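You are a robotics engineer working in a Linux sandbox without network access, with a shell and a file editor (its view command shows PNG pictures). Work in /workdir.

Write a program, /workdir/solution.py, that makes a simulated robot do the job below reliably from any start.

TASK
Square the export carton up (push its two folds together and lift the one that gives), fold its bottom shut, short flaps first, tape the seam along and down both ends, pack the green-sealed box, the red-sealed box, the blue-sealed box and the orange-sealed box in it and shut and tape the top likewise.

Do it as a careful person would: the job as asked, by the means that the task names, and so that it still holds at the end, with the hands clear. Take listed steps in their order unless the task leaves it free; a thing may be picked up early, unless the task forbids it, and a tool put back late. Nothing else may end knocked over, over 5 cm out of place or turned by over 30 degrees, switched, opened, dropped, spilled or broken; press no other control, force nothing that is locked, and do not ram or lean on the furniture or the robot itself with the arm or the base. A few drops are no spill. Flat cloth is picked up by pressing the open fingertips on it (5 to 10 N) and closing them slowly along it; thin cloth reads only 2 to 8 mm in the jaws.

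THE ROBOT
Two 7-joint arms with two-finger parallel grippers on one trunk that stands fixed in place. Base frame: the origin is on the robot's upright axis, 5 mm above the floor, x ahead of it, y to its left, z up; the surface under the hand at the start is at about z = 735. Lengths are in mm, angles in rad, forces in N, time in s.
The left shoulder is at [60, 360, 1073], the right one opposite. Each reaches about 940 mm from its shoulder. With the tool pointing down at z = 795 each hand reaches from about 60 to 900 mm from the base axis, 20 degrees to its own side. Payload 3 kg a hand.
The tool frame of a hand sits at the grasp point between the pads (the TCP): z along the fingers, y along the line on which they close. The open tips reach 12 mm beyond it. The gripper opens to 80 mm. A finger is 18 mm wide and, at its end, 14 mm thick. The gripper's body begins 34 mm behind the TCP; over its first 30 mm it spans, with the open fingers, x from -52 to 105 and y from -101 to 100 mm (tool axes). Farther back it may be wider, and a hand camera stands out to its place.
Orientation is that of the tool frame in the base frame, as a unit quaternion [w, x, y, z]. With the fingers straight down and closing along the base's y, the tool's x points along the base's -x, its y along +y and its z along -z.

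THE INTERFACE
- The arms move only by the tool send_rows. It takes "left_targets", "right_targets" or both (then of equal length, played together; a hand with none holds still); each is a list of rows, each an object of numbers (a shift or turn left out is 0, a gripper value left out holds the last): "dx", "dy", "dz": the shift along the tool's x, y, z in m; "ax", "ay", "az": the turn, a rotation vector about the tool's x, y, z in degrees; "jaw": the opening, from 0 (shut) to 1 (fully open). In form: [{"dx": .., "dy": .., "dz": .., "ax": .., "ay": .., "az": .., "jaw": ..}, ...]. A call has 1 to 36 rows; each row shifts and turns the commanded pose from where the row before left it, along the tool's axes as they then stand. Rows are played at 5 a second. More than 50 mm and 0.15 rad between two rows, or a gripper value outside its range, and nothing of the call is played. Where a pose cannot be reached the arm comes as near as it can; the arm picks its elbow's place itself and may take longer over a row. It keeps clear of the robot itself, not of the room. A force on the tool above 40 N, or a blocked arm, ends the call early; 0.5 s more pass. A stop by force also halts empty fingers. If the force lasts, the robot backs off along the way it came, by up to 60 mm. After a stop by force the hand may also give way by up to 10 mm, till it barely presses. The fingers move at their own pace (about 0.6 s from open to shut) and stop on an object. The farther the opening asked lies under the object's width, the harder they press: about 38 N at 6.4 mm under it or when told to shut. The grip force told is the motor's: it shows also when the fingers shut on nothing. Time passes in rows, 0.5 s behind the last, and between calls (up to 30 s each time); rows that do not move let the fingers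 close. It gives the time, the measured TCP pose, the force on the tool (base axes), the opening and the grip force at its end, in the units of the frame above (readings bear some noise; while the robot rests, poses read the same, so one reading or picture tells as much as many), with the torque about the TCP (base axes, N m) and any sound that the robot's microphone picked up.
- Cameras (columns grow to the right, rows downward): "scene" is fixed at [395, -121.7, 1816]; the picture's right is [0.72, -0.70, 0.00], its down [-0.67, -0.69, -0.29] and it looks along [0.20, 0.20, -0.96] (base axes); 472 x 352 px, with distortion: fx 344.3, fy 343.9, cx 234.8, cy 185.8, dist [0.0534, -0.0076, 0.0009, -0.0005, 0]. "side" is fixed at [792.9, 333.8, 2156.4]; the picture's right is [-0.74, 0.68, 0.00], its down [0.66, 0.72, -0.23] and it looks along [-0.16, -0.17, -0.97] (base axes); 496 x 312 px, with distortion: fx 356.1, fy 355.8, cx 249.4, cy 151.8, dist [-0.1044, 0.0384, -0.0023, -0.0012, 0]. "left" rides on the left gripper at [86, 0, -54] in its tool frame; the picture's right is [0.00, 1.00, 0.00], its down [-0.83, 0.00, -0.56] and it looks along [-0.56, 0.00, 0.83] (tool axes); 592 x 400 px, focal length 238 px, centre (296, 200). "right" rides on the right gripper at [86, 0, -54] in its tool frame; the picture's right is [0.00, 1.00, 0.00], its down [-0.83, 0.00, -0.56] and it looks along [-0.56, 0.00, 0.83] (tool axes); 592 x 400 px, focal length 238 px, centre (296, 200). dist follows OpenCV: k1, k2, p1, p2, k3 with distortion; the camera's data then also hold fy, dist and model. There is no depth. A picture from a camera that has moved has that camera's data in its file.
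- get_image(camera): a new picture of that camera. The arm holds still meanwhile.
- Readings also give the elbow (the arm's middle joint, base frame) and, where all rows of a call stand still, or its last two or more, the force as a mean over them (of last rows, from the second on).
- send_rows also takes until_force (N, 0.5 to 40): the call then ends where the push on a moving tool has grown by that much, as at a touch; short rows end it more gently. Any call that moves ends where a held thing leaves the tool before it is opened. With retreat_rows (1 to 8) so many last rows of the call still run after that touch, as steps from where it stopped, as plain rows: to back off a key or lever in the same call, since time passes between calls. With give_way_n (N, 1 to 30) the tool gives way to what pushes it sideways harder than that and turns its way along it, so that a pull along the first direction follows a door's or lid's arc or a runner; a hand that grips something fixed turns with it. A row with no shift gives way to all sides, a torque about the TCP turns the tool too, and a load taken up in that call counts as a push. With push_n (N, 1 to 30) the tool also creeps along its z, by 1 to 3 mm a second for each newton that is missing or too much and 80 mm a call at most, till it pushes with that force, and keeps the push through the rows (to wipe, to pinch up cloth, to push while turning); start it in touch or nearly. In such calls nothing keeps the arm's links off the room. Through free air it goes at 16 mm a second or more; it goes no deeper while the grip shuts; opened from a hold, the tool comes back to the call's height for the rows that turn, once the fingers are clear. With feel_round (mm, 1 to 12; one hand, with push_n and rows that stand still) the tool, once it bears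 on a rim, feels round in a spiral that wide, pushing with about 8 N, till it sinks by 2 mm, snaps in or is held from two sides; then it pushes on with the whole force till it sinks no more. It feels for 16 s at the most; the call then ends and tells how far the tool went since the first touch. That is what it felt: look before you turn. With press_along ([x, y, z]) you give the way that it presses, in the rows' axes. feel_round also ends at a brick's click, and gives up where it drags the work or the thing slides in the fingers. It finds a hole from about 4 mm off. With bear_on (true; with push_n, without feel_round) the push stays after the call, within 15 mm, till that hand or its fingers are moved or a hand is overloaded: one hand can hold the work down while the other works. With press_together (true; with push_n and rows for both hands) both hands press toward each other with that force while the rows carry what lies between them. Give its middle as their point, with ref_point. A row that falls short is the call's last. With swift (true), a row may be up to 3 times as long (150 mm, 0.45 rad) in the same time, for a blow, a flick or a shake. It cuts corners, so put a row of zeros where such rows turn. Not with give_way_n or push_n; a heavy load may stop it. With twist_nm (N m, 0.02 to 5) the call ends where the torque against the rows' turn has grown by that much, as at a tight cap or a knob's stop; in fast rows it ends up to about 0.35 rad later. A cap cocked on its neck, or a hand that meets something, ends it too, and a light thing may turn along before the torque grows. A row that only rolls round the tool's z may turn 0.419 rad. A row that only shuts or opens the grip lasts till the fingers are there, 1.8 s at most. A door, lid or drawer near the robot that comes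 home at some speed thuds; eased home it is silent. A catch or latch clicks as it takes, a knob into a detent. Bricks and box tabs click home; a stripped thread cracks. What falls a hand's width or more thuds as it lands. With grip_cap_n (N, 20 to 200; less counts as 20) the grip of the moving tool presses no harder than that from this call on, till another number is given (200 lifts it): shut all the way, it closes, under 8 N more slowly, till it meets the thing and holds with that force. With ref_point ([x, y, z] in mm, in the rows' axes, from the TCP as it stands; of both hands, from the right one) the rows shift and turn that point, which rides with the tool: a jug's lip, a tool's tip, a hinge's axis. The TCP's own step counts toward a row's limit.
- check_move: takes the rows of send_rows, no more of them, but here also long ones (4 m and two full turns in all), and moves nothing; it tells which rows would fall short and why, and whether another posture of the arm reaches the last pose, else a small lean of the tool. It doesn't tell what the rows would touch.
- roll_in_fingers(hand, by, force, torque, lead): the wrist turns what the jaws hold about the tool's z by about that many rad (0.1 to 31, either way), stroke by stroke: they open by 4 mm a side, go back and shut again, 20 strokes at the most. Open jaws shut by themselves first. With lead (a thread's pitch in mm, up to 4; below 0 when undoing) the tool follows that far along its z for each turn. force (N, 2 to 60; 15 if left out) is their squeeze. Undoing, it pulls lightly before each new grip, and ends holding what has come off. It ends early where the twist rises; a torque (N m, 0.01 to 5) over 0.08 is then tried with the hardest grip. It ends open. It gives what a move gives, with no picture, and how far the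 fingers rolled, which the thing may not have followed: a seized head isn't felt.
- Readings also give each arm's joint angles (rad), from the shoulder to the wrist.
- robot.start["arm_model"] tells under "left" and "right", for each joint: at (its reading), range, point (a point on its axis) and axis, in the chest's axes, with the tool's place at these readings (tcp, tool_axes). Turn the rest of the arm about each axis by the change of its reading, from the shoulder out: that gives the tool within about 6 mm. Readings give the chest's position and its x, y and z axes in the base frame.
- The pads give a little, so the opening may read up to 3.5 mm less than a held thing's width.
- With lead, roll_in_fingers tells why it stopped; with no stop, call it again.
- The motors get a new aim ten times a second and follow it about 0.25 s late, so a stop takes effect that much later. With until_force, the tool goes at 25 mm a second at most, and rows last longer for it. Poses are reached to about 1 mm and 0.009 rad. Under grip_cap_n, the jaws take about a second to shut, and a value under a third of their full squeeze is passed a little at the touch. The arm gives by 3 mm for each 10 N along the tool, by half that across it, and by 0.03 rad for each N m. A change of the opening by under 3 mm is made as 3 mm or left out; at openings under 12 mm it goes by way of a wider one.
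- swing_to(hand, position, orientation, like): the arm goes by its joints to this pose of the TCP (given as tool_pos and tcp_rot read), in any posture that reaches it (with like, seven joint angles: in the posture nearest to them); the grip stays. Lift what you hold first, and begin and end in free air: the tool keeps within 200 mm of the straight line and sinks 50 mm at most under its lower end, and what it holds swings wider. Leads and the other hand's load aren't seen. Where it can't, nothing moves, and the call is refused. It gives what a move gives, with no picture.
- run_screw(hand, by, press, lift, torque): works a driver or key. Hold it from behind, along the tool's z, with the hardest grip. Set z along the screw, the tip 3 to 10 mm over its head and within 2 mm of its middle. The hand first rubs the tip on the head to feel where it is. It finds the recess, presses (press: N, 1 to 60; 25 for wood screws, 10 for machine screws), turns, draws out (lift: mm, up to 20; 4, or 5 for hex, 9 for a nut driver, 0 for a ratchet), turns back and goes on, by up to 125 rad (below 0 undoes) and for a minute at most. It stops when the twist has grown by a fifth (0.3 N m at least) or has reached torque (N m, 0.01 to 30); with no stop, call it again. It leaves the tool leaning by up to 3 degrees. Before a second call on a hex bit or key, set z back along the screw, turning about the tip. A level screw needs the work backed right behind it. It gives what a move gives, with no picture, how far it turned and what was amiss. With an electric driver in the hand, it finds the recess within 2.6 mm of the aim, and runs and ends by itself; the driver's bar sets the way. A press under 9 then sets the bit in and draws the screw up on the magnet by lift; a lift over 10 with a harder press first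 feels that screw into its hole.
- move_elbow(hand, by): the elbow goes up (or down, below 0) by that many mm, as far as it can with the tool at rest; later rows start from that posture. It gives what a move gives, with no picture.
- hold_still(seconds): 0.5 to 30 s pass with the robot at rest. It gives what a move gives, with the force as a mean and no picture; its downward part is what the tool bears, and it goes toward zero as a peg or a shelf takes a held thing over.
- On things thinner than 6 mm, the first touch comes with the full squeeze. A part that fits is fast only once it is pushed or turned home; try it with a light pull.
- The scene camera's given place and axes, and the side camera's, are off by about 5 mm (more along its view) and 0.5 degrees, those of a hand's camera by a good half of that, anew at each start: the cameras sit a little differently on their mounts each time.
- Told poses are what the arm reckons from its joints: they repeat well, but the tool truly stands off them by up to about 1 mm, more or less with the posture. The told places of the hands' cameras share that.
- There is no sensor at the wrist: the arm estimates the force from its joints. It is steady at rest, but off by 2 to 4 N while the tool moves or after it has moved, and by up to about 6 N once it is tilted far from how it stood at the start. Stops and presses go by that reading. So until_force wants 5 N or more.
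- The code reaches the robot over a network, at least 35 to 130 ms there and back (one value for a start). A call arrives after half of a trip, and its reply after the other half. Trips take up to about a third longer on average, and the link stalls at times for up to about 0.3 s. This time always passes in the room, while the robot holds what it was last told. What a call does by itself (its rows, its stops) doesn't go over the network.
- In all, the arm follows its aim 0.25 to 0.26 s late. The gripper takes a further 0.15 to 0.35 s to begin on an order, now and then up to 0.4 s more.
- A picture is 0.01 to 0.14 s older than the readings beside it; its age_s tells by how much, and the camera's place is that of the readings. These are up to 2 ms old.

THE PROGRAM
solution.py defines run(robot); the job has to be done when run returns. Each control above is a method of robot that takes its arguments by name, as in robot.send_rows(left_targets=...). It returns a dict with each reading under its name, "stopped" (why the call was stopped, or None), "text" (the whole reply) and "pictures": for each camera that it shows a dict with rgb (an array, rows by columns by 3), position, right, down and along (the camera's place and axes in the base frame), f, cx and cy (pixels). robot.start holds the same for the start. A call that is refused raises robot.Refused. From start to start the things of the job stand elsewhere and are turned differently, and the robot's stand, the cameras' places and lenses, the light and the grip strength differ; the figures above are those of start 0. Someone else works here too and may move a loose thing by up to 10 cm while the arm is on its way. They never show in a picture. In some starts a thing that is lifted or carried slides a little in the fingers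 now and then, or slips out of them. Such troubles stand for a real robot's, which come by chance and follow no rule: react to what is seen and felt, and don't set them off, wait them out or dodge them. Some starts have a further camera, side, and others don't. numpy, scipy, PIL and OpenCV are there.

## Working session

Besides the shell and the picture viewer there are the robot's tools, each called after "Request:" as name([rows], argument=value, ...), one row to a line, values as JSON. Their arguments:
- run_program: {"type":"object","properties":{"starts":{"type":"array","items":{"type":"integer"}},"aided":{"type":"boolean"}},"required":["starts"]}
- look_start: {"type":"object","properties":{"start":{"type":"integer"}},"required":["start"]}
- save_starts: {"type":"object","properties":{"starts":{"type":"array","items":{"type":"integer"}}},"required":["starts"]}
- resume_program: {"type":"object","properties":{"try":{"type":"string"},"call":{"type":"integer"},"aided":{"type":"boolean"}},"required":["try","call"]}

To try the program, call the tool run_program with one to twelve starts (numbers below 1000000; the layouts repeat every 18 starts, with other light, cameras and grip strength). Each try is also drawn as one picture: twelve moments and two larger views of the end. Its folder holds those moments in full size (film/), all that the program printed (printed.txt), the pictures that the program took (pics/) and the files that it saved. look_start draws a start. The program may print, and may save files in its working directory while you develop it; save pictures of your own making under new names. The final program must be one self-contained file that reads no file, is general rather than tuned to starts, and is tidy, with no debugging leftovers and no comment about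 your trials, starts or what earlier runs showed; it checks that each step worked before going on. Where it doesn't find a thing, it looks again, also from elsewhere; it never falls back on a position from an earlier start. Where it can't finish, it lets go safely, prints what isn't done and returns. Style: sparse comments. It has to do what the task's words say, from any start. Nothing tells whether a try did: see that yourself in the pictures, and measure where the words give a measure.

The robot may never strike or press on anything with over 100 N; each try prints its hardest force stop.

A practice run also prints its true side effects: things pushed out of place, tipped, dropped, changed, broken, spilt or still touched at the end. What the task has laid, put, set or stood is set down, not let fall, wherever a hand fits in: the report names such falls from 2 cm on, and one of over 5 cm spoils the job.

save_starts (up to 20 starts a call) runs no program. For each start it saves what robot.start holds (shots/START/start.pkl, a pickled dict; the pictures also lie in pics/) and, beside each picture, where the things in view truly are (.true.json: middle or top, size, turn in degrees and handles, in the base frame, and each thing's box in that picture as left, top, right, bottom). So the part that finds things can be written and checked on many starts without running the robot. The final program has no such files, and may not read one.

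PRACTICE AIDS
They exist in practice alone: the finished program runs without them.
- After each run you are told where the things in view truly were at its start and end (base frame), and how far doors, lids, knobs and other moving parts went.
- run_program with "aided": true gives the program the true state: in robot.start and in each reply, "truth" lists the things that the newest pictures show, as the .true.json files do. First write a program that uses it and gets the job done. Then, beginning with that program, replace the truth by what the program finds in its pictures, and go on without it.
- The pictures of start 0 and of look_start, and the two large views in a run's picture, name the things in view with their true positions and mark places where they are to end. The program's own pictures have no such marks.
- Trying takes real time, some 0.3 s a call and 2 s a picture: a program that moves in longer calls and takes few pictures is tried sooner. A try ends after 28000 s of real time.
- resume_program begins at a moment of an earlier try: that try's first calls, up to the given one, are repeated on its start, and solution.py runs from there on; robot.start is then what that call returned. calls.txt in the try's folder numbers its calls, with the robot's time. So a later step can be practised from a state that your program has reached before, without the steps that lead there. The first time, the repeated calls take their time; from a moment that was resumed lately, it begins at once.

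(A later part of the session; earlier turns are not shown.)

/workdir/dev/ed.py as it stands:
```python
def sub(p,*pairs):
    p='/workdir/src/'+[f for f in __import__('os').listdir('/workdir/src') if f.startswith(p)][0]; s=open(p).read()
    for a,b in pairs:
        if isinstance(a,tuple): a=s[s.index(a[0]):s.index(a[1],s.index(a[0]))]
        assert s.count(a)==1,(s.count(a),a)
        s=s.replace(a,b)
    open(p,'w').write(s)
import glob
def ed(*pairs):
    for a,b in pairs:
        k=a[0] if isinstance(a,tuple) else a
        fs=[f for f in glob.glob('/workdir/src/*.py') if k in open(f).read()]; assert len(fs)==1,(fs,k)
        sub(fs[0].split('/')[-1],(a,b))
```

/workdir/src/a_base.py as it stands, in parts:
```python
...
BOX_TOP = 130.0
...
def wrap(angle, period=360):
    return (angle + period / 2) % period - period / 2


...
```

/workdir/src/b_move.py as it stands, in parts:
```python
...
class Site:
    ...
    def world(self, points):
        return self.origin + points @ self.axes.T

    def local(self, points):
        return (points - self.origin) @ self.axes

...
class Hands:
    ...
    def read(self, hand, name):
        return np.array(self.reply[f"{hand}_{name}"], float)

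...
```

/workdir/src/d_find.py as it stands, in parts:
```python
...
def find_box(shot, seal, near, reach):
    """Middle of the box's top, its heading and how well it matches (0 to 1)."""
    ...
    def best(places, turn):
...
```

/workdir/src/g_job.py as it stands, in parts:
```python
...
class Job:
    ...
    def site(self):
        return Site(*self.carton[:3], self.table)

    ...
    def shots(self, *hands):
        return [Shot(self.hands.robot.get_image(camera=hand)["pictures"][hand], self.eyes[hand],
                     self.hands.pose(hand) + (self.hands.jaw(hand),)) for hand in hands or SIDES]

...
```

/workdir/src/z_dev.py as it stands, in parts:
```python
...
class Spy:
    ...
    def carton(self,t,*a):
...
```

```bash
cd /workdir && cat src/e_poses.py && cat src/f_room.py
```

```text
# ---------------------------------------------------------------- hand poses, each in its thing's frame

def leaning(out, lean):
    """Fingers down, with the wrist leant and the camera turned towards out."""
    return frame(-Z * cos(lean) - out * sin(lean), out)


def viewing(target, out, lean, distance):
    turn = leaning(out, lean)
    return target - turn @ (CAMERA + distance * CAMERA_VIEW), turn, 80


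def slope(angle):
    return vec(cos(angle), 0, sin(angle))


def pusher(fold, lean):
    """Both open fingers against the fold that stays on the table."""
    turn = leaning(X, -lean)
    return fold + (16 * sin(lean) + lean ** 2 / 600) * Z - turn @ vec(9, 0, TIP), turn, 80


def lifter(point, lean, jaw):
    """Jaws astride the fold that rises, the outer fingertip at the point."""
    turn = frame(-slope(90 - lean), Y)
    return point - turn @ vec(0, jaw / 2, TIP), turn, jaw


def astride(fold, corner, rise, lean, jaw):
    """One fingertip on each of the two walls that meet in the fold; the long one rises by rise."""
    short, long = -slope(corner + rise), -slope(rise)
    short_face, long_face = BOARD * slope(corner + rise - 90), BOARD * slope(rise + 90)
    depth = np.linalg.lstsq(np.c_[short, -long], jaw * slope(-lean) - short_face + long_face, rcond=None)[0][0]
    return lifter(fold + depth * short + short_face, lean, jaw)


def tipping(edge, angle):
    """Pinching the upper flap of a sleeve that lies along y and is tipped up about its far lower edge."""
    turn = rot(-X, angle)
    return edge + turn @ vec(0, -276, LENGTH + 1.5 * BOARD), turn @ frame(Y, X)


def station(out, rim):
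    return out * 150 + (rim + 160) * Z, leaning(out, 12), 80


def over_end(rim, side):
    out = rot(Z, 75) @ Y * side
    return out * 138 + (rim + 70) * Z, leaning(out, 0), 80


def on_flap(hinge, out, fold, radius, lean, inside=False, back=0):
    turn = leaning(out, lean)
    face, up = out * cos(fold) + Z * sin(fold), Z * cos(fold) - out * sin(fold)
    if not inside and fold < -lean:
        return hinge + FLAP * up + BOARD * face + turn @ vec(9 + back, 0, FLAP - radius - TIP), turn, 60
    face, back = (-face, back) if inside else (face, back + BOARD)
    return hinge + radius * up + back * face + turn @ vec(9 * np.sign(face @ turn[:, 0]), 0, -TIP), turn, 60


def in_long_flap(rim, side, fold, back=0):
    return on_flap(vec(0, side * WIDTH / 2, rim), side * Y, fold, 62, np.interp(fold, (-40, 0), (20, 14)), True, back)


def on_long_flap(rim, side, fold, back=0):
    radius = np.interp(fold, (-50, 0, 30, 90), (62, 52, 54, 42))
    lean = np.interp(fold, (-15, 0, 40, 90), (0, 5, 18, 25))
    return on_flap(vec(-20 * side, side * WIDTH / 2, rim), side * Y, fold, radius, lean, back=back)


def on_short_flap(rim, side, fold, back=0):
    radius, lean = np.interp(fold, (50, 135, 165), (60, 40, 32)), np.interp(fold, (20, 100, 150), (6, 22, 12))
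    return on_flap(vec(-side * LENGTH / 2, 0, rim - BOARD), -side * X, fold, radius, lean, back=back)


def on_walls(rim, side, inside, gap):
    """Fingertips inside the middle of a long wall, or outside and astride a corner."""
    if inside:
        return on_flap(vec(0, side * WIDTH / 2, rim), side * Y, 0, -13, 12, True, gap - 4)[:2] + (20,)
    corner = side * vec(LENGTH, WIDTH, 0) / 2 + rim * Z
    return on_flap(corner, side * unit(FLAT), 0, -16, 25, False, gap - 18)[:2] + (40,)


def holding_down(point, bearing, lean):
    turn = leaning(rot(Z, bearing) @ X, lean)
    return point - turn @ vec(9, 0, TIP), turn, 80


def squeezing(side, middle, roll, gap):
    """The left hand lies level and rolls the carton; the right one is its pivot."""
    wall = WIDTH / 2 + BOARD + gap
    if side < 0:
        turn = leaning(-Y, 45)
        return middle - wall * Y - turn @ vec(-9, 0, TIP), turn, 0
    camera, dip = rot(Y, roll) @ -Z, -6 * cos(roll)
    turn = frame(-Y * cos(dip) - camera * sin(dip), camera)
    return middle + (wall + abs(9 * sin(dip))) * Y - turn @ (TIP * Z), turn, 60


def on_gun(droop=0, slide=0):
    return GUN_GRIP - slide * X, leaning(X, -16 - droop)


def on_fallen_gun(lie):
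    """A plate that lies uppermost covers the usual place of the grip."""
    return fallen(on_gun(slide=20 * (lie == PLATE_UP))[0], lie), on_gun()[1]


def gun_on_its_roll():
    """Holding a gun that was picked up plate up, turned to stand on its roll with the handle clear of the table."""
    gun = rot(Y, 24) @ rot(X, -90)
    return 55 * Z + gun @ (on_gun(slide=20)[0] - GUN_ROLL), gun @ rot(X, 180) @ on_gun()[1]


def rolling(roller, steep, hold=on_gun()):
    """Holding the gun upright over the seam, its roller at the given point and its handle rising by steep.

    A low handle is also swung a little towards the arm, which would not reach it otherwise.
    """
    gun = rot(Z, np.interp(steep, (40, 56), (12, 0))) @ frame(Y, -slope(steep))
    return roller + gun @ (hold[0] - GUN_ROLLER) + 2.5 * Z, gun @ hold[1]


# ---------------------------------------------------------------- choosing places to work

HAND_BALLS = np.r_[grid((0,), (-45, 45), (-5,), (15,)), grid((0,), (-75, -38, 0, 38, 75), (-60, -78), (27,)),
                   [[-38, 0, -55, 20], [88, 0, -60, 21], [0, 0, -135, 48], [0, 0, -215, 70]]]
GUN_PARTS = ((-154, -30, 0), (-20, -5, 46)), ((-25, -46, 0), (92, 65, 58)), ((80, -63, 0), (154, 10, 58))
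STAND_PART = (-97, -120, 0), (97, 120, BOX_TOP)
PICKING_ROOM = (-45, -190, 0), (45, 190, 230)


def hand_balls(poses):
    return np.concatenate([np.c_[pose[0] + HAND_BALLS[:, :3] @ pose[1].T, HAND_BALLS[:, 3]] for pose in poses])


def slab_balls(half_length, half_width, height):
    return grid(np.linspace(-half_length, half_length, 13), np.linspace(-half_width, half_width, 11), (height,), (0,))


FLAT_BALLS = slab_balls(HALF_FLAT, HEIGHT / 2 + FLAP, 8)


class Room:
    """The table's front edge, the wall at its left and what stands on it."""

    def __init__(self, shots, table, carton, gun, stand):
        self.table = table
        self.blocks = [(gun, *part) for part in GUN_PARTS] + [(stand, *STAND_PART)]
        self.corner = vec(150, -600)
        cells = grid(np.arange(150, 1150, 10), np.arange(-600, 1000, 10), (table,)).reshape(100, 160, 3)
        known = [carton] + [site.world(block(vec(*low) - 15, vec(*high) + 15)) for site, low, high in self.blocks]
        bare, other = np.zeros((2, 100, 160), bool)
        for shot in shots:
            for faces in known:
                shot.leave_out(faces)
            seen, warm = shot.at(shot.open, cells) > 0.99, shot.at(cv2.blur(shot.warm, (5, 5)), cells)
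            bare |= seen & (warm < -0.19)
            other |= seen & (warm > -0.1)
        bare = ndimage.binary_opening(bare, iterations=2)
        pieces = ndimage.label(bare | ~other)[0]
        top = cells[bare & (pieces == np.bincount(pieces[bare]).argmax())]
        sides = min((rot(Z, turn)[:, :2] * vec(-1, 1) for turn in range(-15, 16)),
                    key=lambda normals: ((top - vec(650, 100, 0)) @ normals).max(axis=0).sum())
        self.front, self.wall = ((normal, (top @ normal).max()) for normal in sides.T)
        other &= ~bare & (self.within(self.front, cells) > 40) & (self.within(self.wall, cells) > 40)
        self.others = ndimage.distance_transform_edt(~ndimage.binary_opening(other, iterations=2)) * 10

    @staticmethod
    def within(border, points):
        return border[1] - points @ border[0]

    def clearance(self, balls, places, *more_blocks):
        """The least gap round balls (x, y, z, radius) that are set down at each place (x, y, heading)."""
        turns = Rotation.from_rotvec(np.radians(places[:, 2:]) * Z).as_matrix()
        points = balls[:, :3] @ turns.transpose(0, 2, 1) + (places * FLAT + self.table * Z)[:, None]
        cell = np.clip(np.int32(np.round((points[..., :2] - self.corner) / 10)), 0, np.array(self.others.shape) - 1)
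        gaps = [self.within(self.wall, points) + 10, self.others[cell[..., 0], cell[..., 1]] + 0.25 * balls[:, 2]]
        for site, low, high in (*self.blocks, *more_blocks):
            outside = np.maximum(low - site.local(points), site.local(points) - high)
            gaps.append(np.linalg.norm(np.maximum(outside, 0), axis=-1)
                        + np.minimum(outside[..., :2].max(axis=-1), 0) * (outside[..., 2] <= 0))
        return (np.min(gaps, axis=0) - balls[:, 3]).min(axis=1)

    def forearm_gap(self, model, pose):
        return self.clearance(np.c_[model.forearm(pose) - self.table * Z, np.full(4, 45)], np.zeros((1, 3)))[0]


def best_place(room, models, places, balls, poses, worth, low_hold=None):
    """The place that leaves most room round the hands, at the joints' limits and for the left forearm in a low hold."""
    balls = np.r_[balls, hand_balls(poses["left"] + poses["right"])]
    worth = worth - 30 * np.exp(-room.clearance(balls, places) / 8)
    best, best_worth = places[0], -np.inf
    for i in 0, *np.argsort(-worth)[:300]:
        if worth[i] <= best_worth:
            break
        site = Site(*places[i], room.table)
        spare = min(models[hand].posture(site.pose(pose))[1] for hand in SIDES for pose in poses[hand])
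        if low_hold:
            spare = min(spare, room.forearm_gap(models["left"], site.pose(low_hold)) / 2)
        if worth[i] - 30 * np.exp(-spare / 5) > best_worth:
            best, best_worth = places[i], worth[i] - 30 * np.exp(-spare / 5)
    return best


def opening_place(room, models, here):
    places = np.r_[[here], grid(np.arange(440, 660, 20), np.arange(0, 300, 20), (here[2], -138, -125, -110))]
    places = places[(room.within(room.front, places * FLAT) > 140) & (abs(places[:, 2] + 114) < 31)]
    poses = {"left": [pusher(-HALF_FLAT * X, 5), pusher(-135 * X, 43), pusher(-150 * X + 100 * Z, 20)],
             "right": [lifter(vec(HALF_FLAT + 10, 0, 8), 12, 60), lifter(vec(HALF_FLAT, 0, 14), 25, 56),
                       lifter(vec(80, 0, 280), 34, 28), lifter(vec(110, 0, 380), 0, 0)]}
    change = abs(places - here)
    effort = np.linalg.norm(change, axis=1) / 150 + 3 * change.any(axis=1) + 2 * (change[:, 2] > 0)
    return best_place(room, models, places, FLAT_BALLS, poses, -effort)


def sliding_way(room, here, goal):
    """Places along two straight legs that take the flat carton to the goal clear of other things."""
    vias = grid(range(-140, 101, 20), range(-120, 121, 20), (-0.5, 0, 0.5)) * vec(1, 1, goal[2] - here[2]) + (here + goal) / 2
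    vias = vias[room.within(room.front, vias * FLAT) > 80]
    ways = np.concatenate([np.linspace(here, vias, 8), np.linspace(vias, goal, 8)[1:]])
    gaps = room.clearance(FLAT_BALLS, ways.reshape(-1, 3)).reshape(len(ways), -1)
    cost = np.exp(-gaps / 8).sum(axis=0) + np.linalg.norm(np.diff(ways, axis=0), axis=2).sum(axis=0) / 500
    return ways[:, cost.argmin()]


def dragging_hands(room, models, way):
    """A fingertip of each hand on the flat carton, to slide and turn it."""
    choices = []
    for spots in itertools.permutations(grid((-125, -70, 70, 125), (-110, -55, 55, 110), (TIP,)), 2):
        across = spots[0] - spots[1]
        apart = min((rot(Z, place[2]) @ across)[1] for place in way)
        if apart < 120:
            continue
        lean = max(4, (260 - np.linalg.norm(across)) / 8)
        poses = {hand: (spot, leaning(side * unit(across), lean), 0) for (hand, side), spot in zip(SIDES.items(), spots)}
        gap = room.clearance(hand_balls(poses.values()), way).min()
        spare = min(models[hand].posture(Site(*place, room.table).pose(raised(poses[hand], up)))[1]
                    for hand, place, up in itertools.product(SIDES, way[::7], (0, 130)))
        worth = min(apart, 230) + 6 * min(gap, 20) + 10 * min(spare, 8) - Site(*way[0]).world(spots[1])[0] / 10
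        choices.append((worth, poses))
    return max(choices, key=lambda choice: choice[0])[1]


def squaring_place(room, models, work):
    places = grid(np.arange(410, 560, 15), np.arange(0, 260, 15), (work[2] - 155,))
    places = places[room.within(room.front, places * FLAT) > 50]
    poses = {"left": [tipping(vec(-75, 149 - back, 0), 0) for back in (0, 50)],
             "right": [lifter(vec(15, 0, 350), 0, 30), lifter(vec(15, 0, 145), 0, 30), lifter(vec(-155, 0, 215), -10, 30)]}
    balls = np.r_[slab_balls(170, 155, 60), slab_balls(160, 155, 10)]
    return best_place(room, models, places, balls, poses, -np.linalg.norm((places - work + 60 * X)[:, :2], axis=1) / 100)


def work_place(room, models):
    places = grid(np.arange(450, 561, 15), np.arange(40, 261, 20), np.arange(-32, -11, 4))
    places = places[room.within(room.front, places * FLAT) > 135]
    poses = both(lambda side: [squeezing(side, 128 * Z, 0, 20), squeezing(side, 101 * Z, 180, 20),
                               raised(on_short_flap(RIM_OVER, side, 0, 15), 45),
                               on_short_flap(RIM_UPRIGHT, side, 0, 15), in_long_flap(RIM_UPRIGHT, side, -90)])
    poses["left"] += [rolling(vec(x, 0, rim - 54), steep, on_gun(10)) for rim in (RIM_OVER, RIM_UPRIGHT)
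                      for x, steep in ((-128, 95), (130, 40))]
    poses["left"] += [Site(turn=-155).pose(tipping(-106 * Y, 36)), rolling(vec(125, 120, RIM_UPRIGHT), 63, on_gun(10))]
    poses["right"].append(holding_down(vec(0, -62, RIM_OVER), -90, 45))
    to_picking = room.clearance(slab_balls(112, 80, 200), places, (room.blocks[-1][0], *PICKING_ROOM))
    return best_place(room, models, places, slab_balls(110, 80, 10), poses, -30 * np.exp(-to_picking / 8))


def gun_shift(room, models, gun, lie, least):
    """How to slide a fallen gun so that it can be gripped or toppled."""
    shifts = grid(range(-180, 181, 30), range(-180, 301, 30), (0,))
    ways = np.linalg.norm(shifts, axis=1)
    allowed = (ways >= least) & ((ways == 0) | (room.within(room.front, gun * FLAT + shifts) > 120))
    body = slab_balls(150, 60, 30)
    balls = np.r_[body + (0, 85 * sin(lie[0]), 0, 0), hand_balls([on_fallen_gun(lie)])]
    poses = {"left": [(vec(-100, 0, 130), leaning(rot(Z, 180 - gun[2]) @ X, 0))], "right": []}
    effort = ways / 40 + 4 * (ways > 0) + np.exp(-room.clearance(body, gun + shifts / 2) / 8)
    return best_place(room, models, gun + shifts[allowed], balls, poses, -effort[allowed], on_fallen_gun(lie)) - gun


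def rolling_over_place(room, models):
    places = grid(np.arange(400, 800, 50), np.arange(200, 700, 50), np.arange(-180, 180, 30))
    places = places[room.within(room.front, places * FLAT) > 200]
    hold = gun_on_its_roll()
    balls = np.r_[slab_balls(190, 110, 30) - (65, 80, 0, 0), hand_balls([withdrawn(hold, 130)])]
    poses = {"left": [hold, withdrawn(hold, 70), raised(hold, 220)], "right": []}
    return best_place(room, models, places, balls, poses, 0, hold)


def poking(room, model, points):
    """The shut fingertips at the first point, leant and turned as room and reach allow at all the points."""
    choices = []
    for bearing, lean in itertools.product(range(0, 360, 30), range(-40, 41, 20)):
        turn = leaning(rot(Z, bearing) @ X, lean)
        way = [(point - turn @ (TIP * Z), turn, 0) for point in points]
        ends = raised(way[1], room.table), raised(way[2], room.table)
        spare = min(min(2 * model.posture(pose)[1], room.forearm_gap(model, pose)) for pose in ends)
        choices.append((min(room.clearance(hand_balls(way), np.zeros((1, 3)))[0], spare, 30) - abs(lean) / 5, way[0]))
    return max(choices, key=lambda choice: choice[0])[1]
```

```bash
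cd /workdir && cat src/d_find.py && grep -n "is_packed" -A22 src/g_job.py | head -90; cat dev/t18.py; cat dev/t25.py
```

```text
def gun_ring(radius, z):
    return np.array([GUN_HUB * FLAT + vec(radius * cos(a), radius * sin(a), z) for a in range(0, 360, 30)])


def gun_faces():
    """The red parts of the tape gun: the hub of the roll and the handle."""
    ring = gun_ring(35.7, GUN_HUB[2])
    hub = [ring[[i, i + 1, 10 - i, 11 - i]] for i in range(5)]
    return np.concatenate([hub] + [block((x, -26.5, 14), (x + 31, -8.7, 44)) for x in np.arange(-149.5, -30, 31)])


def slot_depth(shots, state):
    """How dark the slots are that a flat carton in this state would show."""
    lines = grid(np.arange(-12, 13) + (WIDTH - LENGTH) / 2, np.r_[-140:-84:5, 85:141:5], (11,))
    lines = (lines @ rot(Z, state[2]).T + state[[0, 1, 3]]).reshape(25, 2, -1, 3)
    across = np.array([shot.at(shot.light, lines).mean(axis=2) for shot in shots])
    brown = np.array([shot.at(shot.masks["brown"] * shot.open, lines).mean(axis=(0, 2)) for shot in shots])
    return ((np.minimum(across[:, :-10], across[:, 10:]) - across[:, 5:-5]).max(axis=1) * (brown > 0.8)).sum()


def seal_mask(shot, seal):
    """Orange looks paler where its red is over-exposed."""
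    orange = np.interp(shot.rgb[..., 0] / shot.eye.gain[0], (240, 260), (0.7, 0.4))
    tint = {"green": shot.green / 0.4, "red": shot.green / -0.3, "blue": (shot.warm + 0.3) / -0.3,
            "orange": (shot.warm - 2 * abs(shot.green)) / orange}[seal]
    return np.clip(tint, 0, 1) * shot.open


def white_mask(shot):
    """Channels are cut off at one level, or an over-exposed white would take on a tint."""
    chroma = np.ptp(np.log(np.minimum(shot.rgb, 255 * shot.eye.gain.min())), axis=2)
    return np.clip(1.5 - 5 * chroma, 0, 1) * shot.open


def find_box(shot, seal, near, reach):
    """Middle of the box's top, its heading and how well it matches (0 to 1)."""
    spots = grid(np.arange(-77.5, 78, 5), np.arange(-17.5, 18, 5), (0,))
    top, middle = abs(spots[:, 1]) < 12, abs(spots[:, 0]) < 25
    spots[:, 1] *= 1.25
    tint, white = seal_mask(shot, seal), white_mask(shot)

    def best(places, turn):
        end = rot(Z, turn) @ X * 55
        promise = shot.at(tint, places) * shot.at(white, places + end) * shot.at(white, places - end)
        places = places[np.argsort(-promise)[:150]]
        pixels = shot.pixels(places[:, None] + spots @ rot(Z, turn).T)
        ends, sides = pixels[:, top & ~middle], pixels[:, ~top & ~middle]
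        contrast = sample(shot.light, ends).mean(axis=1) - sample(shot.light, sides).mean(axis=1)
        score = (sample(tint, pixels[:, top & middle]).mean(axis=1) * sample(white, ends).mean(axis=1)
                 * np.tanh(np.maximum(contrast + 0.1, 0) * 2))
        return score.max(), tuple(places[score.argmax()]), turn

    coarse, fine = np.arange(-reach, reach + 1, 6), np.arange(-5, 6, 2)
    around = near + grid(coarse, coarse, (0,))
    _, place, turn = max(best(around, turn) for turn in range(0, 180, 10))
    score, place, turn = max(best(place + grid(fine, fine, (0,)), turn + step) for step in fine)
    return vec(*place), turn, score


def fit_box(shot, top, turn):
    ends = np.array([block((23 * side, -12.5, 0), (82.5 * side, 12.5, 0))[4] for side in (1, -1)])

    def model(state):
        return Site(*state, top[2]).world(ends)

    guess, palest = vec(*top[:2], turn), shot.rgb.min(axis=2)
    shot.masks["white"] = np.clip(2 * palest / shot.at(palest, model(guess).mean(axis=1)).mean() - 1, 0, 1)
    state = fit([shot], "white", model, guess, (4, 4, 3))[0]
    return vec(*state[:2], top[2]), state[2]


def tape_tint(shot, site, points):
    """How much warmer in colour a strip through these points is than the board on both sides of it."""
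    across = grid((0,), (-16, -12, -8, 8, 12, 16), (0,))
    on, beside = (shot.at(shot.warm, site.world(points[:, None] + across * spread)) for spread in (1, 4))
    return (on - beside).mean(axis=1)


def carton_model(lie, table):
    """State: x, y, heading, corner angle, height error and the eight flaps' folds."""
    def model(state):
        corner = state[3]
        axes, height = {"flat": (np.eye(3), BOARD + WIDTH / 2 * sin(corner)),
                        "lying": (rot(Y, corner - 180), BOARD + LENGTH / 2 * sin(corner)),
                        "over": (rot(X, -90), RIM_OVER - HEIGHT / 2),
                        "upright": (rot(X, 90), RIM_UPRIGHT - HEIGHT / 2)}[lie]
        return Site(*state[:3], table + height + state[4]).world(carton_faces(corner, state[5:]) @ axes.T)

    return model


def fallen(points, lie):
    """Where points of the gun are when it has rolled and pitched into this lie."""
    roll, pitch, height = lie
    return (points - 29 * Z) @ (rot(Y, -pitch) @ rot(X, roll)).T + height * Z


def gun_overlap(shot, site, lie):
    """Pixels that are red (1) or orange (2) in both, and in either, the picture and a gun that lies there."""
    from_plate = (site.local(shot.place) - fallen(0 * Z, lie)) @ (fallen(Z, lie) - fallen(0 * Z, lie)) < 0
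    tape = np.array([(x, y, z) for x, y in ((82, 41), (131, -57), (152, -52)) for z in (4, 54)])
    plate = np.array([(-37, 22, 0), (68, 22, 0), (146, -50, 0), (139, -58, 0), (-37, -34, 0)])
    parts = [(gun_faces()[5:].reshape(-1, 3), 1), (tape, 2), (np.r_[gun_ring(55, 4), gun_ring(55, 54)], 2),
             (gun_ring(36, 4 if from_plate else 54), 1)] + [(plate, 0)] * int(from_plate)
    drawn = np.zeros(shot.open.shape, np.uint8)
    for points, colour in parts:
        cv2.fillConvexPoly(drawn, cv2.convexHull(np.int32(shot.pixels(site.world(fallen(points, lie))) + 0.5)), colour)
    near = cv2.dilate(drawn, np.ones((21, 21))) * shot.open > 0
    seen = np.where(shot.masks["red"][near] > 0.5, 1, 2 * (shot.masks["brown"][near] > 0.7))
    return np.array([[join(drawn[near] == colour, seen == colour).sum() for colour in (1, 2)]
                     for join in (np.logical_and, np.logical_or)])


def gun_likeness(shots, site, lie):
    shared, either = sum(gun_overlap(shot, site, lie) for shot in shots)
    return np.sqrt(np.prod(shared / (either + 100)))


def find_fallen_gun(shots, near, table):
    """Find the handle, then the lie and place that best explain what is round it; and how well (0 to 1)."""
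    def handle(lie):
        return lambda state: Site(*state, table).world(fallen(gun_faces()[5:], lie))

    rough, found = search(shots, "red", handle(FACE_UP), near, 400, range(0, 180, 10), 10), []
    for lie, turn in itertools.product([FACE_UP, PLATE_UP] + ON_EDGE, rough[2] - vec(0, 180)):
        middle = Site(*rough).world(GUN_HANDLE) - rot(Z, turn) @ fallen(GUN_HANDLE, lie)
        state = fit(shots, "red", handle(lie), vec(*middle[:2], wrap(turn)), (15, 15, 8))[0]
        for place in state + np.arange(-60, 61, 4)[:, None] * (rot(Z, state[2]) @ X):
            found.append((lie, place, gun_likeness(shots, Site(*place, table), lie)))
    return max(found, key=lambda entry: entry[2])


def slid_gun(points, droop, slide):
    """Where points of the gun are once it has drooped about the grip and slid along its handle."""
    return GUN_GRIP + (points - GUN_GRIP + slide * X) @ rot(Y, droop).T


def find_gun_slide(shot, place):
    """Droop, slide and match (0 to 1) of the held gun's hub; place maps the unslid gun to the room."""
    rings = GUN_HUB + np.array([[radius * vec(cos(a), sin(a), 0) for a in range(140, 280, 8)]
                                for radius in (31, 34, 35.5, 38.5, 40, 43)])
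    slides = grid(np.arange(-6, 50, 0.7), np.arange(-20, 21))
    red = shot.at(np.float32(shot.green < -0.08), place(np.array([slid_gun(rings, *slide) for slide in slides])))
    score = (red[:, :3] - red[:, 3:]).mean(axis=(1, 2))
    return *slides[score > score.max() - 0.02].mean(axis=0), score.max()


686:            if self.is_packed(seal):
687-                return
688-        hand = self.plan_pick(seal)[0]
689-        other = "left" if hand == "right" else "right"
690-        hands.travel(self.site, 340, **{other: viewing(100 * Z, rot(Z, 20 * SIDES[other]) @ Y * SIDES[other], 20, 520)})
691-        self.close_in(lambda: self.view_from_above(hand, self.boxes[seal][0]),
692-                      lambda: self.see_box(self.shots(hand), seal, self.boxes[seal][0], 130))
693-        chosen, way, inside = self.plan_pick(seal)
694-        require(chosen == hand, "the box now lies better for the other hand")
695-        hands.swing(hand, way[3])
696-        hands.move(**{hand: [way[2] + (46,), way[1]]}, step=15)
697-        hands.move(**{hand: way[0]}, step=8)
698-        require(21 < hands.grip(hand, 20) < 28, f"the {seal}-sealed box is not in the fingers")
699-        hands.move(**{hand: way[1]}, step=8)
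700-        hands.move(**{hand: way[2:]}, step=20)
701-        self.track_carton(other)
702-
703-        def at(y, z):
704-            return inside[0] + vec(0, y, z), inside[1]
705-
706-        # Each box first shoves those before it to the wall, then backs off to leave the fingers room.
707-        shove = min(60 - 25 * count, 35)
708-        final = shove - 21
--
721:        require(self.is_packed(seal, hand), f"the {seal}-sealed box is not in the carton")
722-
723:    def is_packed(self, seal, *hands):
724-        """Board is nearly orange, so only a match that lies lengthwise within the walls counts."""
725-        found = [find_box(shot, seal, self.site.world((BOX_TOP + 4) * Z), 70) for shot in self.shots(*hands)]
726-        return any(score > 0.3 and abs(self.site.local(top)[0]) < 25 and abs(wrap(turn - self.carton[2], 180)) < 10
727-                   for top, turn, score in found)
728-
729-    def back_off(self):
730-        """Set down what is held and take both hands up."""
731-        hands = self.hands
732-        if self.gun_taken and "left" in hands.loaded:
733-            with contextlib.suppress(*self.failures):
734-                if hands.jaw("left") > 15:
735-                    self.draw_gun_off()
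736-                    self.park_right()
737-                    self.put_gun_back()
738-            if self.gun_taken:
739-                self.gun = hands.pose("left")[0] * FLAT
740-        for hand in list(hands.loaded):
741-            hands.loaded.discard(hand)
742-            hands.move(**{hand: hands.aim[hand] + (0,)})
743-            if hands.jaw(hand) > 2:
744-                self.feel_down(hand, hands.aim[hand][0][2] - self.table - 25)
745-            hands.release(hand, hands.jaw(hand) + 20)
exec(open('/workdir/dev/off.py').read())
import os
pos={s:[] for s in SEALS}; neg={s:[] for s in SEALS}; st={s:[] for s in SEALS}; val=[]; xs=[]; brown=[]; stand={s:[] for s in SEALS}
for D in sorted(sum((glob.glob(f'/workdir/runs/{n}_*') for n in sys.argv[1:]),[])):
    d=os.path.basename(D)
    if not os.path.exists(D+'/state16.pkl'): continue
    S=pickle.load(open(D+'/state16.pkl','rb'))[2]; S0=pickle.load(open(D+'/state12.pkl','rb'))[2]
    eyes={h:Eye() for h in SIDES}
    for h in SIDES: eyes[h].gain,eyes[h].mount=S['eyes'][h]['gain'],S['eyes'][h]['mount']
    site=Site(*S['carton'][:3],S['table']); c=site.world((BOX_TOP+4)*Z); k=0; after=0
    for f in pics(d):
        p=json.load(open(f[:-3]+'json')); A=np.c_[p['right'],p['down'],p['along']]; v=unit(CAMERA_VIEW); T=A@np.c_[Y,np.cross(v,Y),v].T
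        tcp=site.local(vec(*p['position'])-T@CAMERA)
        if k<4 and abs(tcp[2]-300)<7 and np.linalg.norm(tcp[:2])<45 and abs((T[:,1])@site.axes[:,1])>.995:
            s=load(f,eyes[hand_of(f)],29)
            for i,seal in enumerate(SEALS):
                q,t,sc=find_box(s,seal,c,70); sc*=abs(site.local(q)[0])<25 and abs(wrap(t-S['carton'][2],180))<10; xs+=[site.local(q)[0]]*(i<=k); (pos if i<=k else neg)[seal].append(sc)
                if i==k==3: val.append(np.median(s.at(s.warm-2*abs(s.green),q+grid(range(-20,21,4),range(-9,10,3),(0,))@rot(Z,t).T)))
            brown.append(np.median(s.at(s.warm-2*abs(s.green),site.world(grid(range(-80,81,10),(-76,76),(140,150))))))
            k+=1
        elif k==4 and after<2:
            s=load(f,eyes[hand_of(f)],80); after+=1
            for seal in SEALS: st[seal].append(find_box(s,seal,c,70)[2])
for seal in SEALS:
    print(seal,len(pos[seal]),'pos',np.sort(pos[seal])[:4],'neg',np.sort(neg[seal])[-4:],'station',np.sort(np.reshape(st[seal],(-1,2)).max(1))[:4])
print(min(xs),max(xs))
exec(open('/workdir/dev/off.py').read())
import os
src=open('/workdir/src/z_dev.py').read(); exec(src[src.index('def unpack'):])
J=[unpack(pickle.load(open(D,'rb'))[2]) for D in sorted(glob.glob('/workdir/runs/13[23]_*/state9.pkl'))]
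def pose(roller,steep,yaw,hold):
    gun=rot(Z,yaw)@frame(Y,-slope(steep)); return roller+gun@(hold[0]-GUN_ROLLER)+2.5*Z,gun@hold[1]
for st in (40,30,20,10):
  for droop in (0,10):
    row=[]
    for yaw in (0,12,20):
        sp=[min(j['hands'].models['left'].posture(Site(*j['carton'][:3],j['table']).pose(pose(vec(122,0,rim+z),st,yaw,on_gun(droop))))[1] for rim,z in((RIM_OVER,-12),(RIM_UPRIGHT,-52))) for j in J]
        row.append(f'yaw{yaw}: {min(sp):.0f}/{np.median(sp):.0f}')
    print(st,droop,*row)
```

```bash
cd /workdir && cat src/a_base.py src/b_move.py; cat dev/m2.py; cat dev/m3.py; ls dev/c*.py
```

```text
"""Erect a flat carton, tape its bottom, pack four sealed boxes in it and tape its top.

Lengths are in mm and angles in degrees. A pose is (position, rotation matrix[, jaw opening]).
"""
import contextlib
import functools
import itertools
import re

import cv2
import numpy as np
from scipy import ndimage
from scipy.spatial.transform import Rotation

X, Y, Z = np.eye(3)
FLAT = np.array([1.0, 1.0, 0.0])
SIDES = {"left": 1, "right": -1}
SEALS = ("green", "red", "blue", "orange")

LENGTH, WIDTH, HEIGHT, FLAP, BOARD = 209.5, 149.5, 151.0, 75.0, 3.5
HALF_FLAT, FLAT_TOP = (LENGTH + WIDTH) / 2, 13.1
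BOX_TOP = 130.0
TIP, PALM = 12.0, 34.0
CAMERA, CAMERA_VIEW = np.array([86.0, 0.0, -54.0]), np.array([-0.56, 0.0, 0.83])
RIM_OVER, RIM_UPRIGHT = FLAP + HEIGHT, HEIGHT + 1.2
GUN_WRIST = -190.0
GUN_HUB, GUN_GRIP, GUN_ROLLER = np.array([[37.0, 9.8, 53.4], [-40.0, -17.5, 29.0], [141.5, -50.5, 29.0]])
GUN_ROLL, GUN_HANDLE = np.array([[37.0, 9.8, 29.0], [-87.5, -17.5, 29.0]])
# Ways for the gun to lie: roll, pitch and the height of its middle.
FACE_UP, PLATE_UP, ON_EDGE = (0, 0, 29), (180, 3, 27), [(90, 7, 46), (-90, 22, 50), (-90, 0, 65), (-90, -20, 77)]


class Trouble(Exception):
    """A step did not work."""


def require(condition, otherwise):
    if not condition:
        raise Trouble(otherwise)


def vec(*values):
    return np.array(values, float)


def unit(v):
    return v / np.linalg.norm(v)


def sin(angle):
    return np.sin(np.radians(angle))


def cos(angle):
    return np.cos(np.radians(angle))


def heading(v):
    return np.degrees(np.arctan2(v[1], v[0]))


def wrap(angle, period=360):
    return (angle + period / 2) % period - period / 2


def rot(axis, angle):
    return Rotation.from_rotvec(axis * np.radians(angle)).as_matrix()


def frame(z, x):
    z = unit(z)
    x = unit(x - z * (z @ x))
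    return np.c_[x, np.cross(z, x), z]


def grid(*axes):
    return np.array(list(itertools.product(*axes)), float)


def raised(pose, by):
    return (pose[0] + Z * by,) + tuple(pose[1:])


def withdrawn(pose, by):
    return pose[0] - by * pose[1][:, 2], pose[1]


# ---------------------------------------------------------------- moving

class Site:
    """A frame that stands on the table."""

    def __init__(self, x=0.0, y=0.0, turn=0.0, z=0.0):
        self.origin, self.axes = vec(x, y, z), rot(Z, turn)

    def world(self, points):
        return self.origin + points @ self.axes.T

    def local(self, points):
        return (points - self.origin) @ self.axes

    def pose(self, pose):
        return (self.world(pose[0]), self.axes @ pose[1]) + tuple(pose[2:])


class ArmModel:
    def __init__(self, start, hand):
        model, chest = start["arm_model"][hand], vec(*start["chest position"])
        self.rest, self.limits = vec(*model["at"]), np.array(model["range"]).T
        self.points, self.axes = np.array(model["point"]) + chest, np.array([unit(vec(*a)) for a in model["axis"]])
        self.tool, self.tool_axes = vec(*model["tcp"]) + chest, np.array(model["tool_axes"]).T
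        self.roll_sign = np.sign(self.axes[6] @ self.tool_axes[:, 2])

    def forward(self, joints):
        turn, shift, points, axes = np.eye(3), np.zeros(3), [], []
        steps = Rotation.from_rotvec(self.axes * (joints - self.rest)[:, None]).as_matrix()
        for point, axis, step in zip(self.points, self.axes, steps):
            points.append(turn @ point + shift)
            axes.append(turn @ axis)
            shift, turn = shift + turn @ (point - step @ point), turn @ step
        return turn @ self.tool + shift, turn @ self.tool_axes, np.array(points), np.array(axes)

    def posture(self, pose, wrist=None):
        """Joint angles for the pose, and the degrees left to the nearest limit (below 0: no reach).

        The elbow is up, unless the last joint's angle is given.
        """
        bearing = heading(pose[0] - 200 * pose[1][:, 2] - self.points[0]) * self.axes[0, 2]
        if wrist is None:
            joints, free = np.radians(vec(bearing, 0, 0, 115, 0, 60, 0)), np.arange(7) != 2
            level = self.forward(joints)[1].T @ pose[1]
            joints[6] = self.roll_sign * np.arctan2(level[1, 0] - level[0, 1], level[0, 0] + level[1, 1])
        else:
            joints, free = np.radians(vec(bearing, 30, 0, 125, 0, 5, wrist)), np.arange(7) != 6
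        for _ in range(25):
            tool, turn, points, axes = self.forward(joints)
            miss = np.r_[(pose[0] - tool) / 300, Rotation.from_matrix(pose[1] @ turn.T).as_rotvec()]
            slopes = np.r_[np.cross(axes, tool - points).T / 300, axes.T] * free
            step = slopes.T @ np.linalg.solve(slopes @ slopes.T + 1e-3 * np.eye(6), miss)
            joints += step / max(1, abs(step).max() / 0.4)
            if abs(miss).max() < 1e-3:
                break
        middle = self.limits[:, 6].mean()
        joints[6] = middle + wrap(joints[6] - middle, 2 * np.pi)
        spare = np.degrees(np.r_[joints - self.limits[0], self.limits[1] - joints, joints[3] - 0.6].min())
        return joints, spare if abs(miss).max() < 0.005 else -20 - 100 * abs(miss).max()

    def forearm(self, pose):
        """Points about 45 mm under the skin of the forearm, which bulges towards the robot's middle."""
        _, _, points, axes = self.forward(self.posture(pose)[0])
        back, bulge = unit(points[3] - points[5]), -np.sign(self.points[0, 1]) * axes[5]
        return points[5] + np.array([(0, 0), (0, 80), (100, 70), (220, 0)]) @ (back, bulge)

    def lifted(self, pose, height, reach=760):
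        """The pose at no less than this height, shifted to or from the shoulder as far as the elbow demands."""
        place = np.maximum(pose[0], (-np.inf, -np.inf, height))
        arm = place - 210 * pose[1][:, 2] - self.points[0]
        excess = np.linalg.norm(arm) - np.clip(np.linalg.norm(arm), 255, reach) if place[2] > pose[0][2] else 0
        return place - 1.2 * excess * unit(arm * FLAT), pose[1]


class Hands:
    def __init__(self, robot):
        self.robot, self.reply = robot, robot.start
        self.models = {hand: ArmModel(robot.start, hand) for hand in SIDES}
        self.aim = {hand: self.pose(hand) for hand in SIDES}
        self.loaded = set()
        self.heard = ""

    def read(self, hand, name):
        return np.array(self.reply[f"{hand}_{name}"], float)

    def pose(self, hand):
        return self.read(hand, "tool_pos"), Rotation.from_quat(np.roll(self.read(hand, "tcp_rot"), -1)).as_matrix()

    def jaw(self, hand):
        return float(self.read(hand, "gripper_width"))

    def wait(self, seconds):
        self.reply = self.robot.hold_still(seconds=seconds)

    def paths(self, ways, step, turn):
        """Cut the hands' waypoints into equally many short steps; rolls go the way the wrist allows."""
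        paths = {hand: [self.aim[hand]] for hand in ways}
        wrists = {hand: model.roll_sign * (self.read(hand, "joint angles")[6] - model.limits[:, 6].mean())
                  for hand, model in self.models.items()}
        for i in range(max(map(len, ways.values()))):
            legs, count = {}, 1
            for hand, way in ways.items():
                start, goal = paths[hand][-1], way[min(i, len(way) - 1)]
                change = start[1].T @ goal[1]
                lean = np.cross(Z, change[:, 2])
                lean *= np.arctan2(np.linalg.norm(lean), change[2, 2]) / (np.linalg.norm(lean) + 1e-12)
                roll = (Rotation.from_rotvec(-lean) * Rotation.from_matrix(change)).as_rotvec()[2]
                if abs(roll) > 0.6 and abs(wrists[hand] + roll) > np.pi:
                    roll -= 2 * np.pi * np.sign(roll)
                wrists[hand] += roll
                legs[hand] = start, goal, lean, roll
                count = max(count, np.linalg.norm(goal[0] - start[0]) / step,
                            np.degrees(np.linalg.norm(lean + roll * Z)) / turn)
            for hand, (start, goal, lean, roll) in legs.items():
                for part in np.linspace(0, 1, int(np.ceil(count - 1e-6)) + 1)[1:]:
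                    change = Rotation.from_rotvec(lean * part) * Rotation.from_rotvec(Z * roll * part)
                    paths[hand].append((start[0] + (goal[0] - start[0]) * part, start[1] @ change.as_matrix()) + goal[2:])
        return {hand: path[1:] for hand, path in paths.items()}

    def rows(self, hand, path):
        rows = []
        for before, pose in zip([self.aim[hand]] + path, path):
            shift = (pose[0] - before[0]) @ before[1] / 1000
            turn = np.degrees(Rotation.from_matrix(before[1].T @ pose[1]).as_rotvec())
            values = np.r_[shift, turn, np.clip(pose[2:], 0, 80) / 80].tolist()
            rows.append(dict(zip(("dx", "dy", "dz", "ax", "ay", "az", "jaw"), values)))
        return rows

    def move(self, site=Site(), left=None, right=None, step=35, turn=7, **options):
        """Go through poses given in the site's frame. Tells whether an awaited touch ended the move."""
        ways = {hand: [site.pose(pose) for pose in (way if isinstance(way, list) else [way])]
                for hand, way in zip(SIDES, (left, right)) if way is not None}
        may_go_on = step <= 10 and "until_force" not in options
        for _ in range(12):
            paths = self.paths(ways, step, turn)
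            targets = {f"{hand}_targets": self.rows(hand, path[:36]) for hand, path in paths.items()}
            self.reply = self.robot.send_rows(**targets, **options)
            self.heard += self.reply["text"].partition("heard:")[2].split("\n")[0]
            stop, short = self.reply["stopped"] or "", re.search(r"out of reach.*", self.reply["text"])
            cut = stop or short and short.group()
            self.aim.update({hand: self.pose(hand) if cut else path[:36][-1][:2] for hand, path in paths.items()})
            if "as was asked" in stop:
                return True
            if "passed its limit" in stop and may_go_on:
                may_go_on = False
            elif stop and "left the tool" not in stop or any(f"({hand} hand)" in stop for hand in self.loaded):
                self.halt(stop)
            done = int(re.search(r"\d+", cut).group()) if cut else 36
            for hand, path in paths.items():
                give = (25 if path[done:] else 12) + 0.6 * np.linalg.norm(self.read(hand, "force"))
                if not stop and np.linalg.norm(self.pose(hand)[0] - path[:done][-1][0]) > give:
                    self.halt(f"the {hand} hand fell short of its pose")
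                ways[hand] = path[done:]
            if not all(ways.values()):
                return False
        return self.halt("the way is out of reach")

    def halt(self, reason):
        self.aim = {hand: self.pose(hand) for hand in SIDES}
        raise Trouble(reason)

    def swing(self, hand, pose, wrist=None):
        """Go through free air by the joints, so that the elbow ends where it should."""
        joints = self.models[hand].posture(pose, wrist)[0]
        if abs(joints - self.read(hand, "joint angles")).max() > 0.2:
            with contextlib.suppress(self.robot.Refused):
                self.reply = self.robot.swing_to(hand=hand, position=pose[0].tolist(), like=joints.tolist(),
                                                 orientation=np.roll(Rotation.from_matrix(pose[1]).as_quat(), 1).tolist())
                stop = self.reply["stopped"]
                self.aim[hand] = self.pose(hand) if stop else pose[:2]
                return require(not stop, stop)
        return self.move(**{hand: pose[:2]})

    def rise(self, height, hands=SIDES, **pace):
        ways = {hand: [self.models[hand].lifted(pose, min(pose[0][2] + 50, height), np.inf),
                       self.models[hand].lifted(pose, height)]
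                for hand, pose in self.aim.items() if hand in hands and pose[0][2] < height - 5}
        if ways:
            self.move(**ways, **pace)

    def travel(self, site, height, **goals):
        """Rise to a height over the table, go across and come down to the goals."""
        def room_for(hand):
            return min(np.linalg.norm(goals[hand][0] - pose[0]) for other, pose in self.aim.items() if other != hand)

        goals, height = {hand: site.pose(goal) for hand, goal in goals.items()}, site.origin[2] + height
        self.rise(height, goals)
        for hand in sorted(goals, key=room_for, reverse=True):
            self.swing(hand, self.models[hand].lifted(goals[hand], height))
        self.move(**goals)

    def grip(self, hand, force):
        self.move(**{hand: self.aim[hand] + (0,)}, grip_cap_n=force)
        self.loaded.add(hand)
        return self.jaw(hand)

    def release(self, hand, jaw):
        self.loaded.discard(hand)
        self.move(**{hand: [self.aim[hand] + (jaw,)] * 4})


def both(pose_for):
    return {hand: pose_for(side) for hand, side in SIDES.items()}


import sys,glob,re,os
for D in sorted(sum((glob.glob(f'/workdir/runs/{n}*') for n in sys.argv[1:]),[])):
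    if not os.path.exists(D+'/log.txt'): continue
    out='';n=0;w=[];wall=False;g=''
    for l in open(D+'/log.txt'):
        t=l.split()
        if len(t)<2: continue
        if t[1]=='grip_gun' and ' G' in l: g=re.search(r' G\d+',l).group()
        if t[1]=='tape_wall': wall=True; w.append(float(re.search(r' w(\S+)',l).group(1)))
        elif t[1]=='stick' and wall:
            if 'rip' in l or 'snap' in l: out+=str(n)+'!'*('snap' in l); n=0
            else: n+=1
        elif wall and t[0].isdigit(): out+=f'+{w[-1]-w[0]:.1f}'*(w[-1]-w[0]>.25)+' '; wall=False; w=[]; n=0
    print(os.path.basename(D)[9:]+g+':',out,end='| ')
print()
import sys,glob,re,os,collections
first=collections.defaultdict(list); far=collections.defaultdict(collections.Counter); Z=collections.defaultdict(list)
for D in sorted(glob.glob('/workdir/runs/*')):
    if int(os.path.basename(D)[:3])<int(sys.argv[1]) or not os.path.exists(D+'/log.txt'): continue
    n=0; prev=None
    for l in open(D+'/log.txt'):
        m=re.search(r'gun\[(\S+) (\S+) (\S+)\] st(\d+)',l)
        if not m: continue
        x,y,z,st=map(int,m.groups())
        if ' stick ' in l and abs(x)>112:
            if n==0: z0=z
            if n and x>0: far[st]['snap' if 'snap' in l else 'rip' if 'rip' in l else 'none']+=1
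            if 'rip' in l or n==6: Z[(x>0,z0)].append(n)
            n+=1
        else: n=0
print({k:dict(v) for k,v in sorted(far.items())})
for side in (False,True): print('far' if side else 'near',' '.join(f"{z}:{len(v)}/{sum(n>1 for n in v)}/{max(v)}" for (s,z),v in sorted(Z.items()) if s==side))
dev/c1.py
dev/c2.py
dev/c3.py
dev/c30.py
dev/c31.py
dev/c32.py
dev/c4.py
dev/c5.py
dev/c6.py
dev/c7.py
dev/cam.py
dev/col.py
dev/corner.py
```

```bash
cd /workdir && python3 - <<'E'
exec(open('/workdir/dev/ed.py').read())
ed(('def find_box(shot, seal, near, reach):','def find_box(shot, seal, near, reach, turns=range(0, 180, 10)):'),
('max(best(around, turn) for turn in range(0, 180, 10))','max(best(around, turn) for turn in turns)'),
('''        found = [find_box(shot, seal, self.site.world((BOX_TOP + 4) * Z), 70) for shot in self.shots(*hands)]
        return any(score > 0.3 and abs(self.site.local(top)[0]) < 25 and abs(wrap(turn - self.carton[2], 180)) < 10
                   for top, turn, score in found)
''','''        middle = self.site.world((BOX_TOP + 4) * Z)
        found = [find_box(shot, seal, middle, 70, [self.carton[2]]) for shot in self.shots(*hands)]
        return any(score > 0.3 and abs(self.site.local(top)[0]) < 25 for top, _, score in found)
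'''))
s=open('dev/t18.py').read()
s=s.replace("q,t,sc=find_box(s,seal,c,70); sc*=abs(site.local(q)[0])<25 and abs(wrap(t-S['carton'][2],180))<10","q,t,sc=find_box(s,seal,c,70,[S['carton'][2]]); sc*=abs(site.local(q)[0])<25")
s=s.replace("st[seal].append(find_box(s,seal,c,70)[2])","st[seal].append((lambda r:r[2]*(abs(site.local(r[0])[0])<25))(find_box(s,seal,c,70,[S['carton'][2]])))")
open('dev/t18.py','w').write(s)
E
head -30 dev/off.py; time python3 dev/t18.py 132 133
```

```text
import glob,json,pickle,time,sys,re
from PIL import Image
exec(''.join(open(f).read() for f in sorted(glob.glob('/workdir/src/[a-y]_*.py'))))
np.set_printoptions(precision=2,suppress=True,linewidth=200)
def load(f,eye,jaw=80):
    p=json.load(open(f[:-3]+'json')); p['rgb']=np.array(Image.open(f).convert('RGB'))
    A=np.c_[p['right'],p['down'],p['along']]; v=unit(CAMERA_VIEW); T=A@np.c_[Y,np.cross(v,Y),v].T
    return Shot(p,eye,(vec(*p['position'])-T@CAMERA,T,jaw))
def pics(d): return [f for f in sorted(glob.glob(f'/workdir/runs/{d}/pics/*.png')) if '/000_' not in f and ('left' in f or 'right' in f)]
def hand_of(f): return 'left' if 'left' in f else 'right'
green 72 pos [0.61 0.64 0.64 0.65] neg [] station [0.62 0.64 0.64 0.64]
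red 54 pos [0.36 0.37 0.37 0.37] neg [0. 0. 0. 0.] station [0.27 0.3  0.32 0.32]
blue 36 pos [0.55 0.55 0.65 0.65] neg [0. 0. 0. 0.] station [0.6  0.66 0.66 0.67]
orange 18 pos [0.66 0.74 0.76 0.76] neg [0.11 0.11 0.11 0.12] station [0.81 0.85 0.87 0.87]
-2.676458801316726 9.775209951373647
real	0m14.570s
user	0m13.960s
sys	0m0.678s
```

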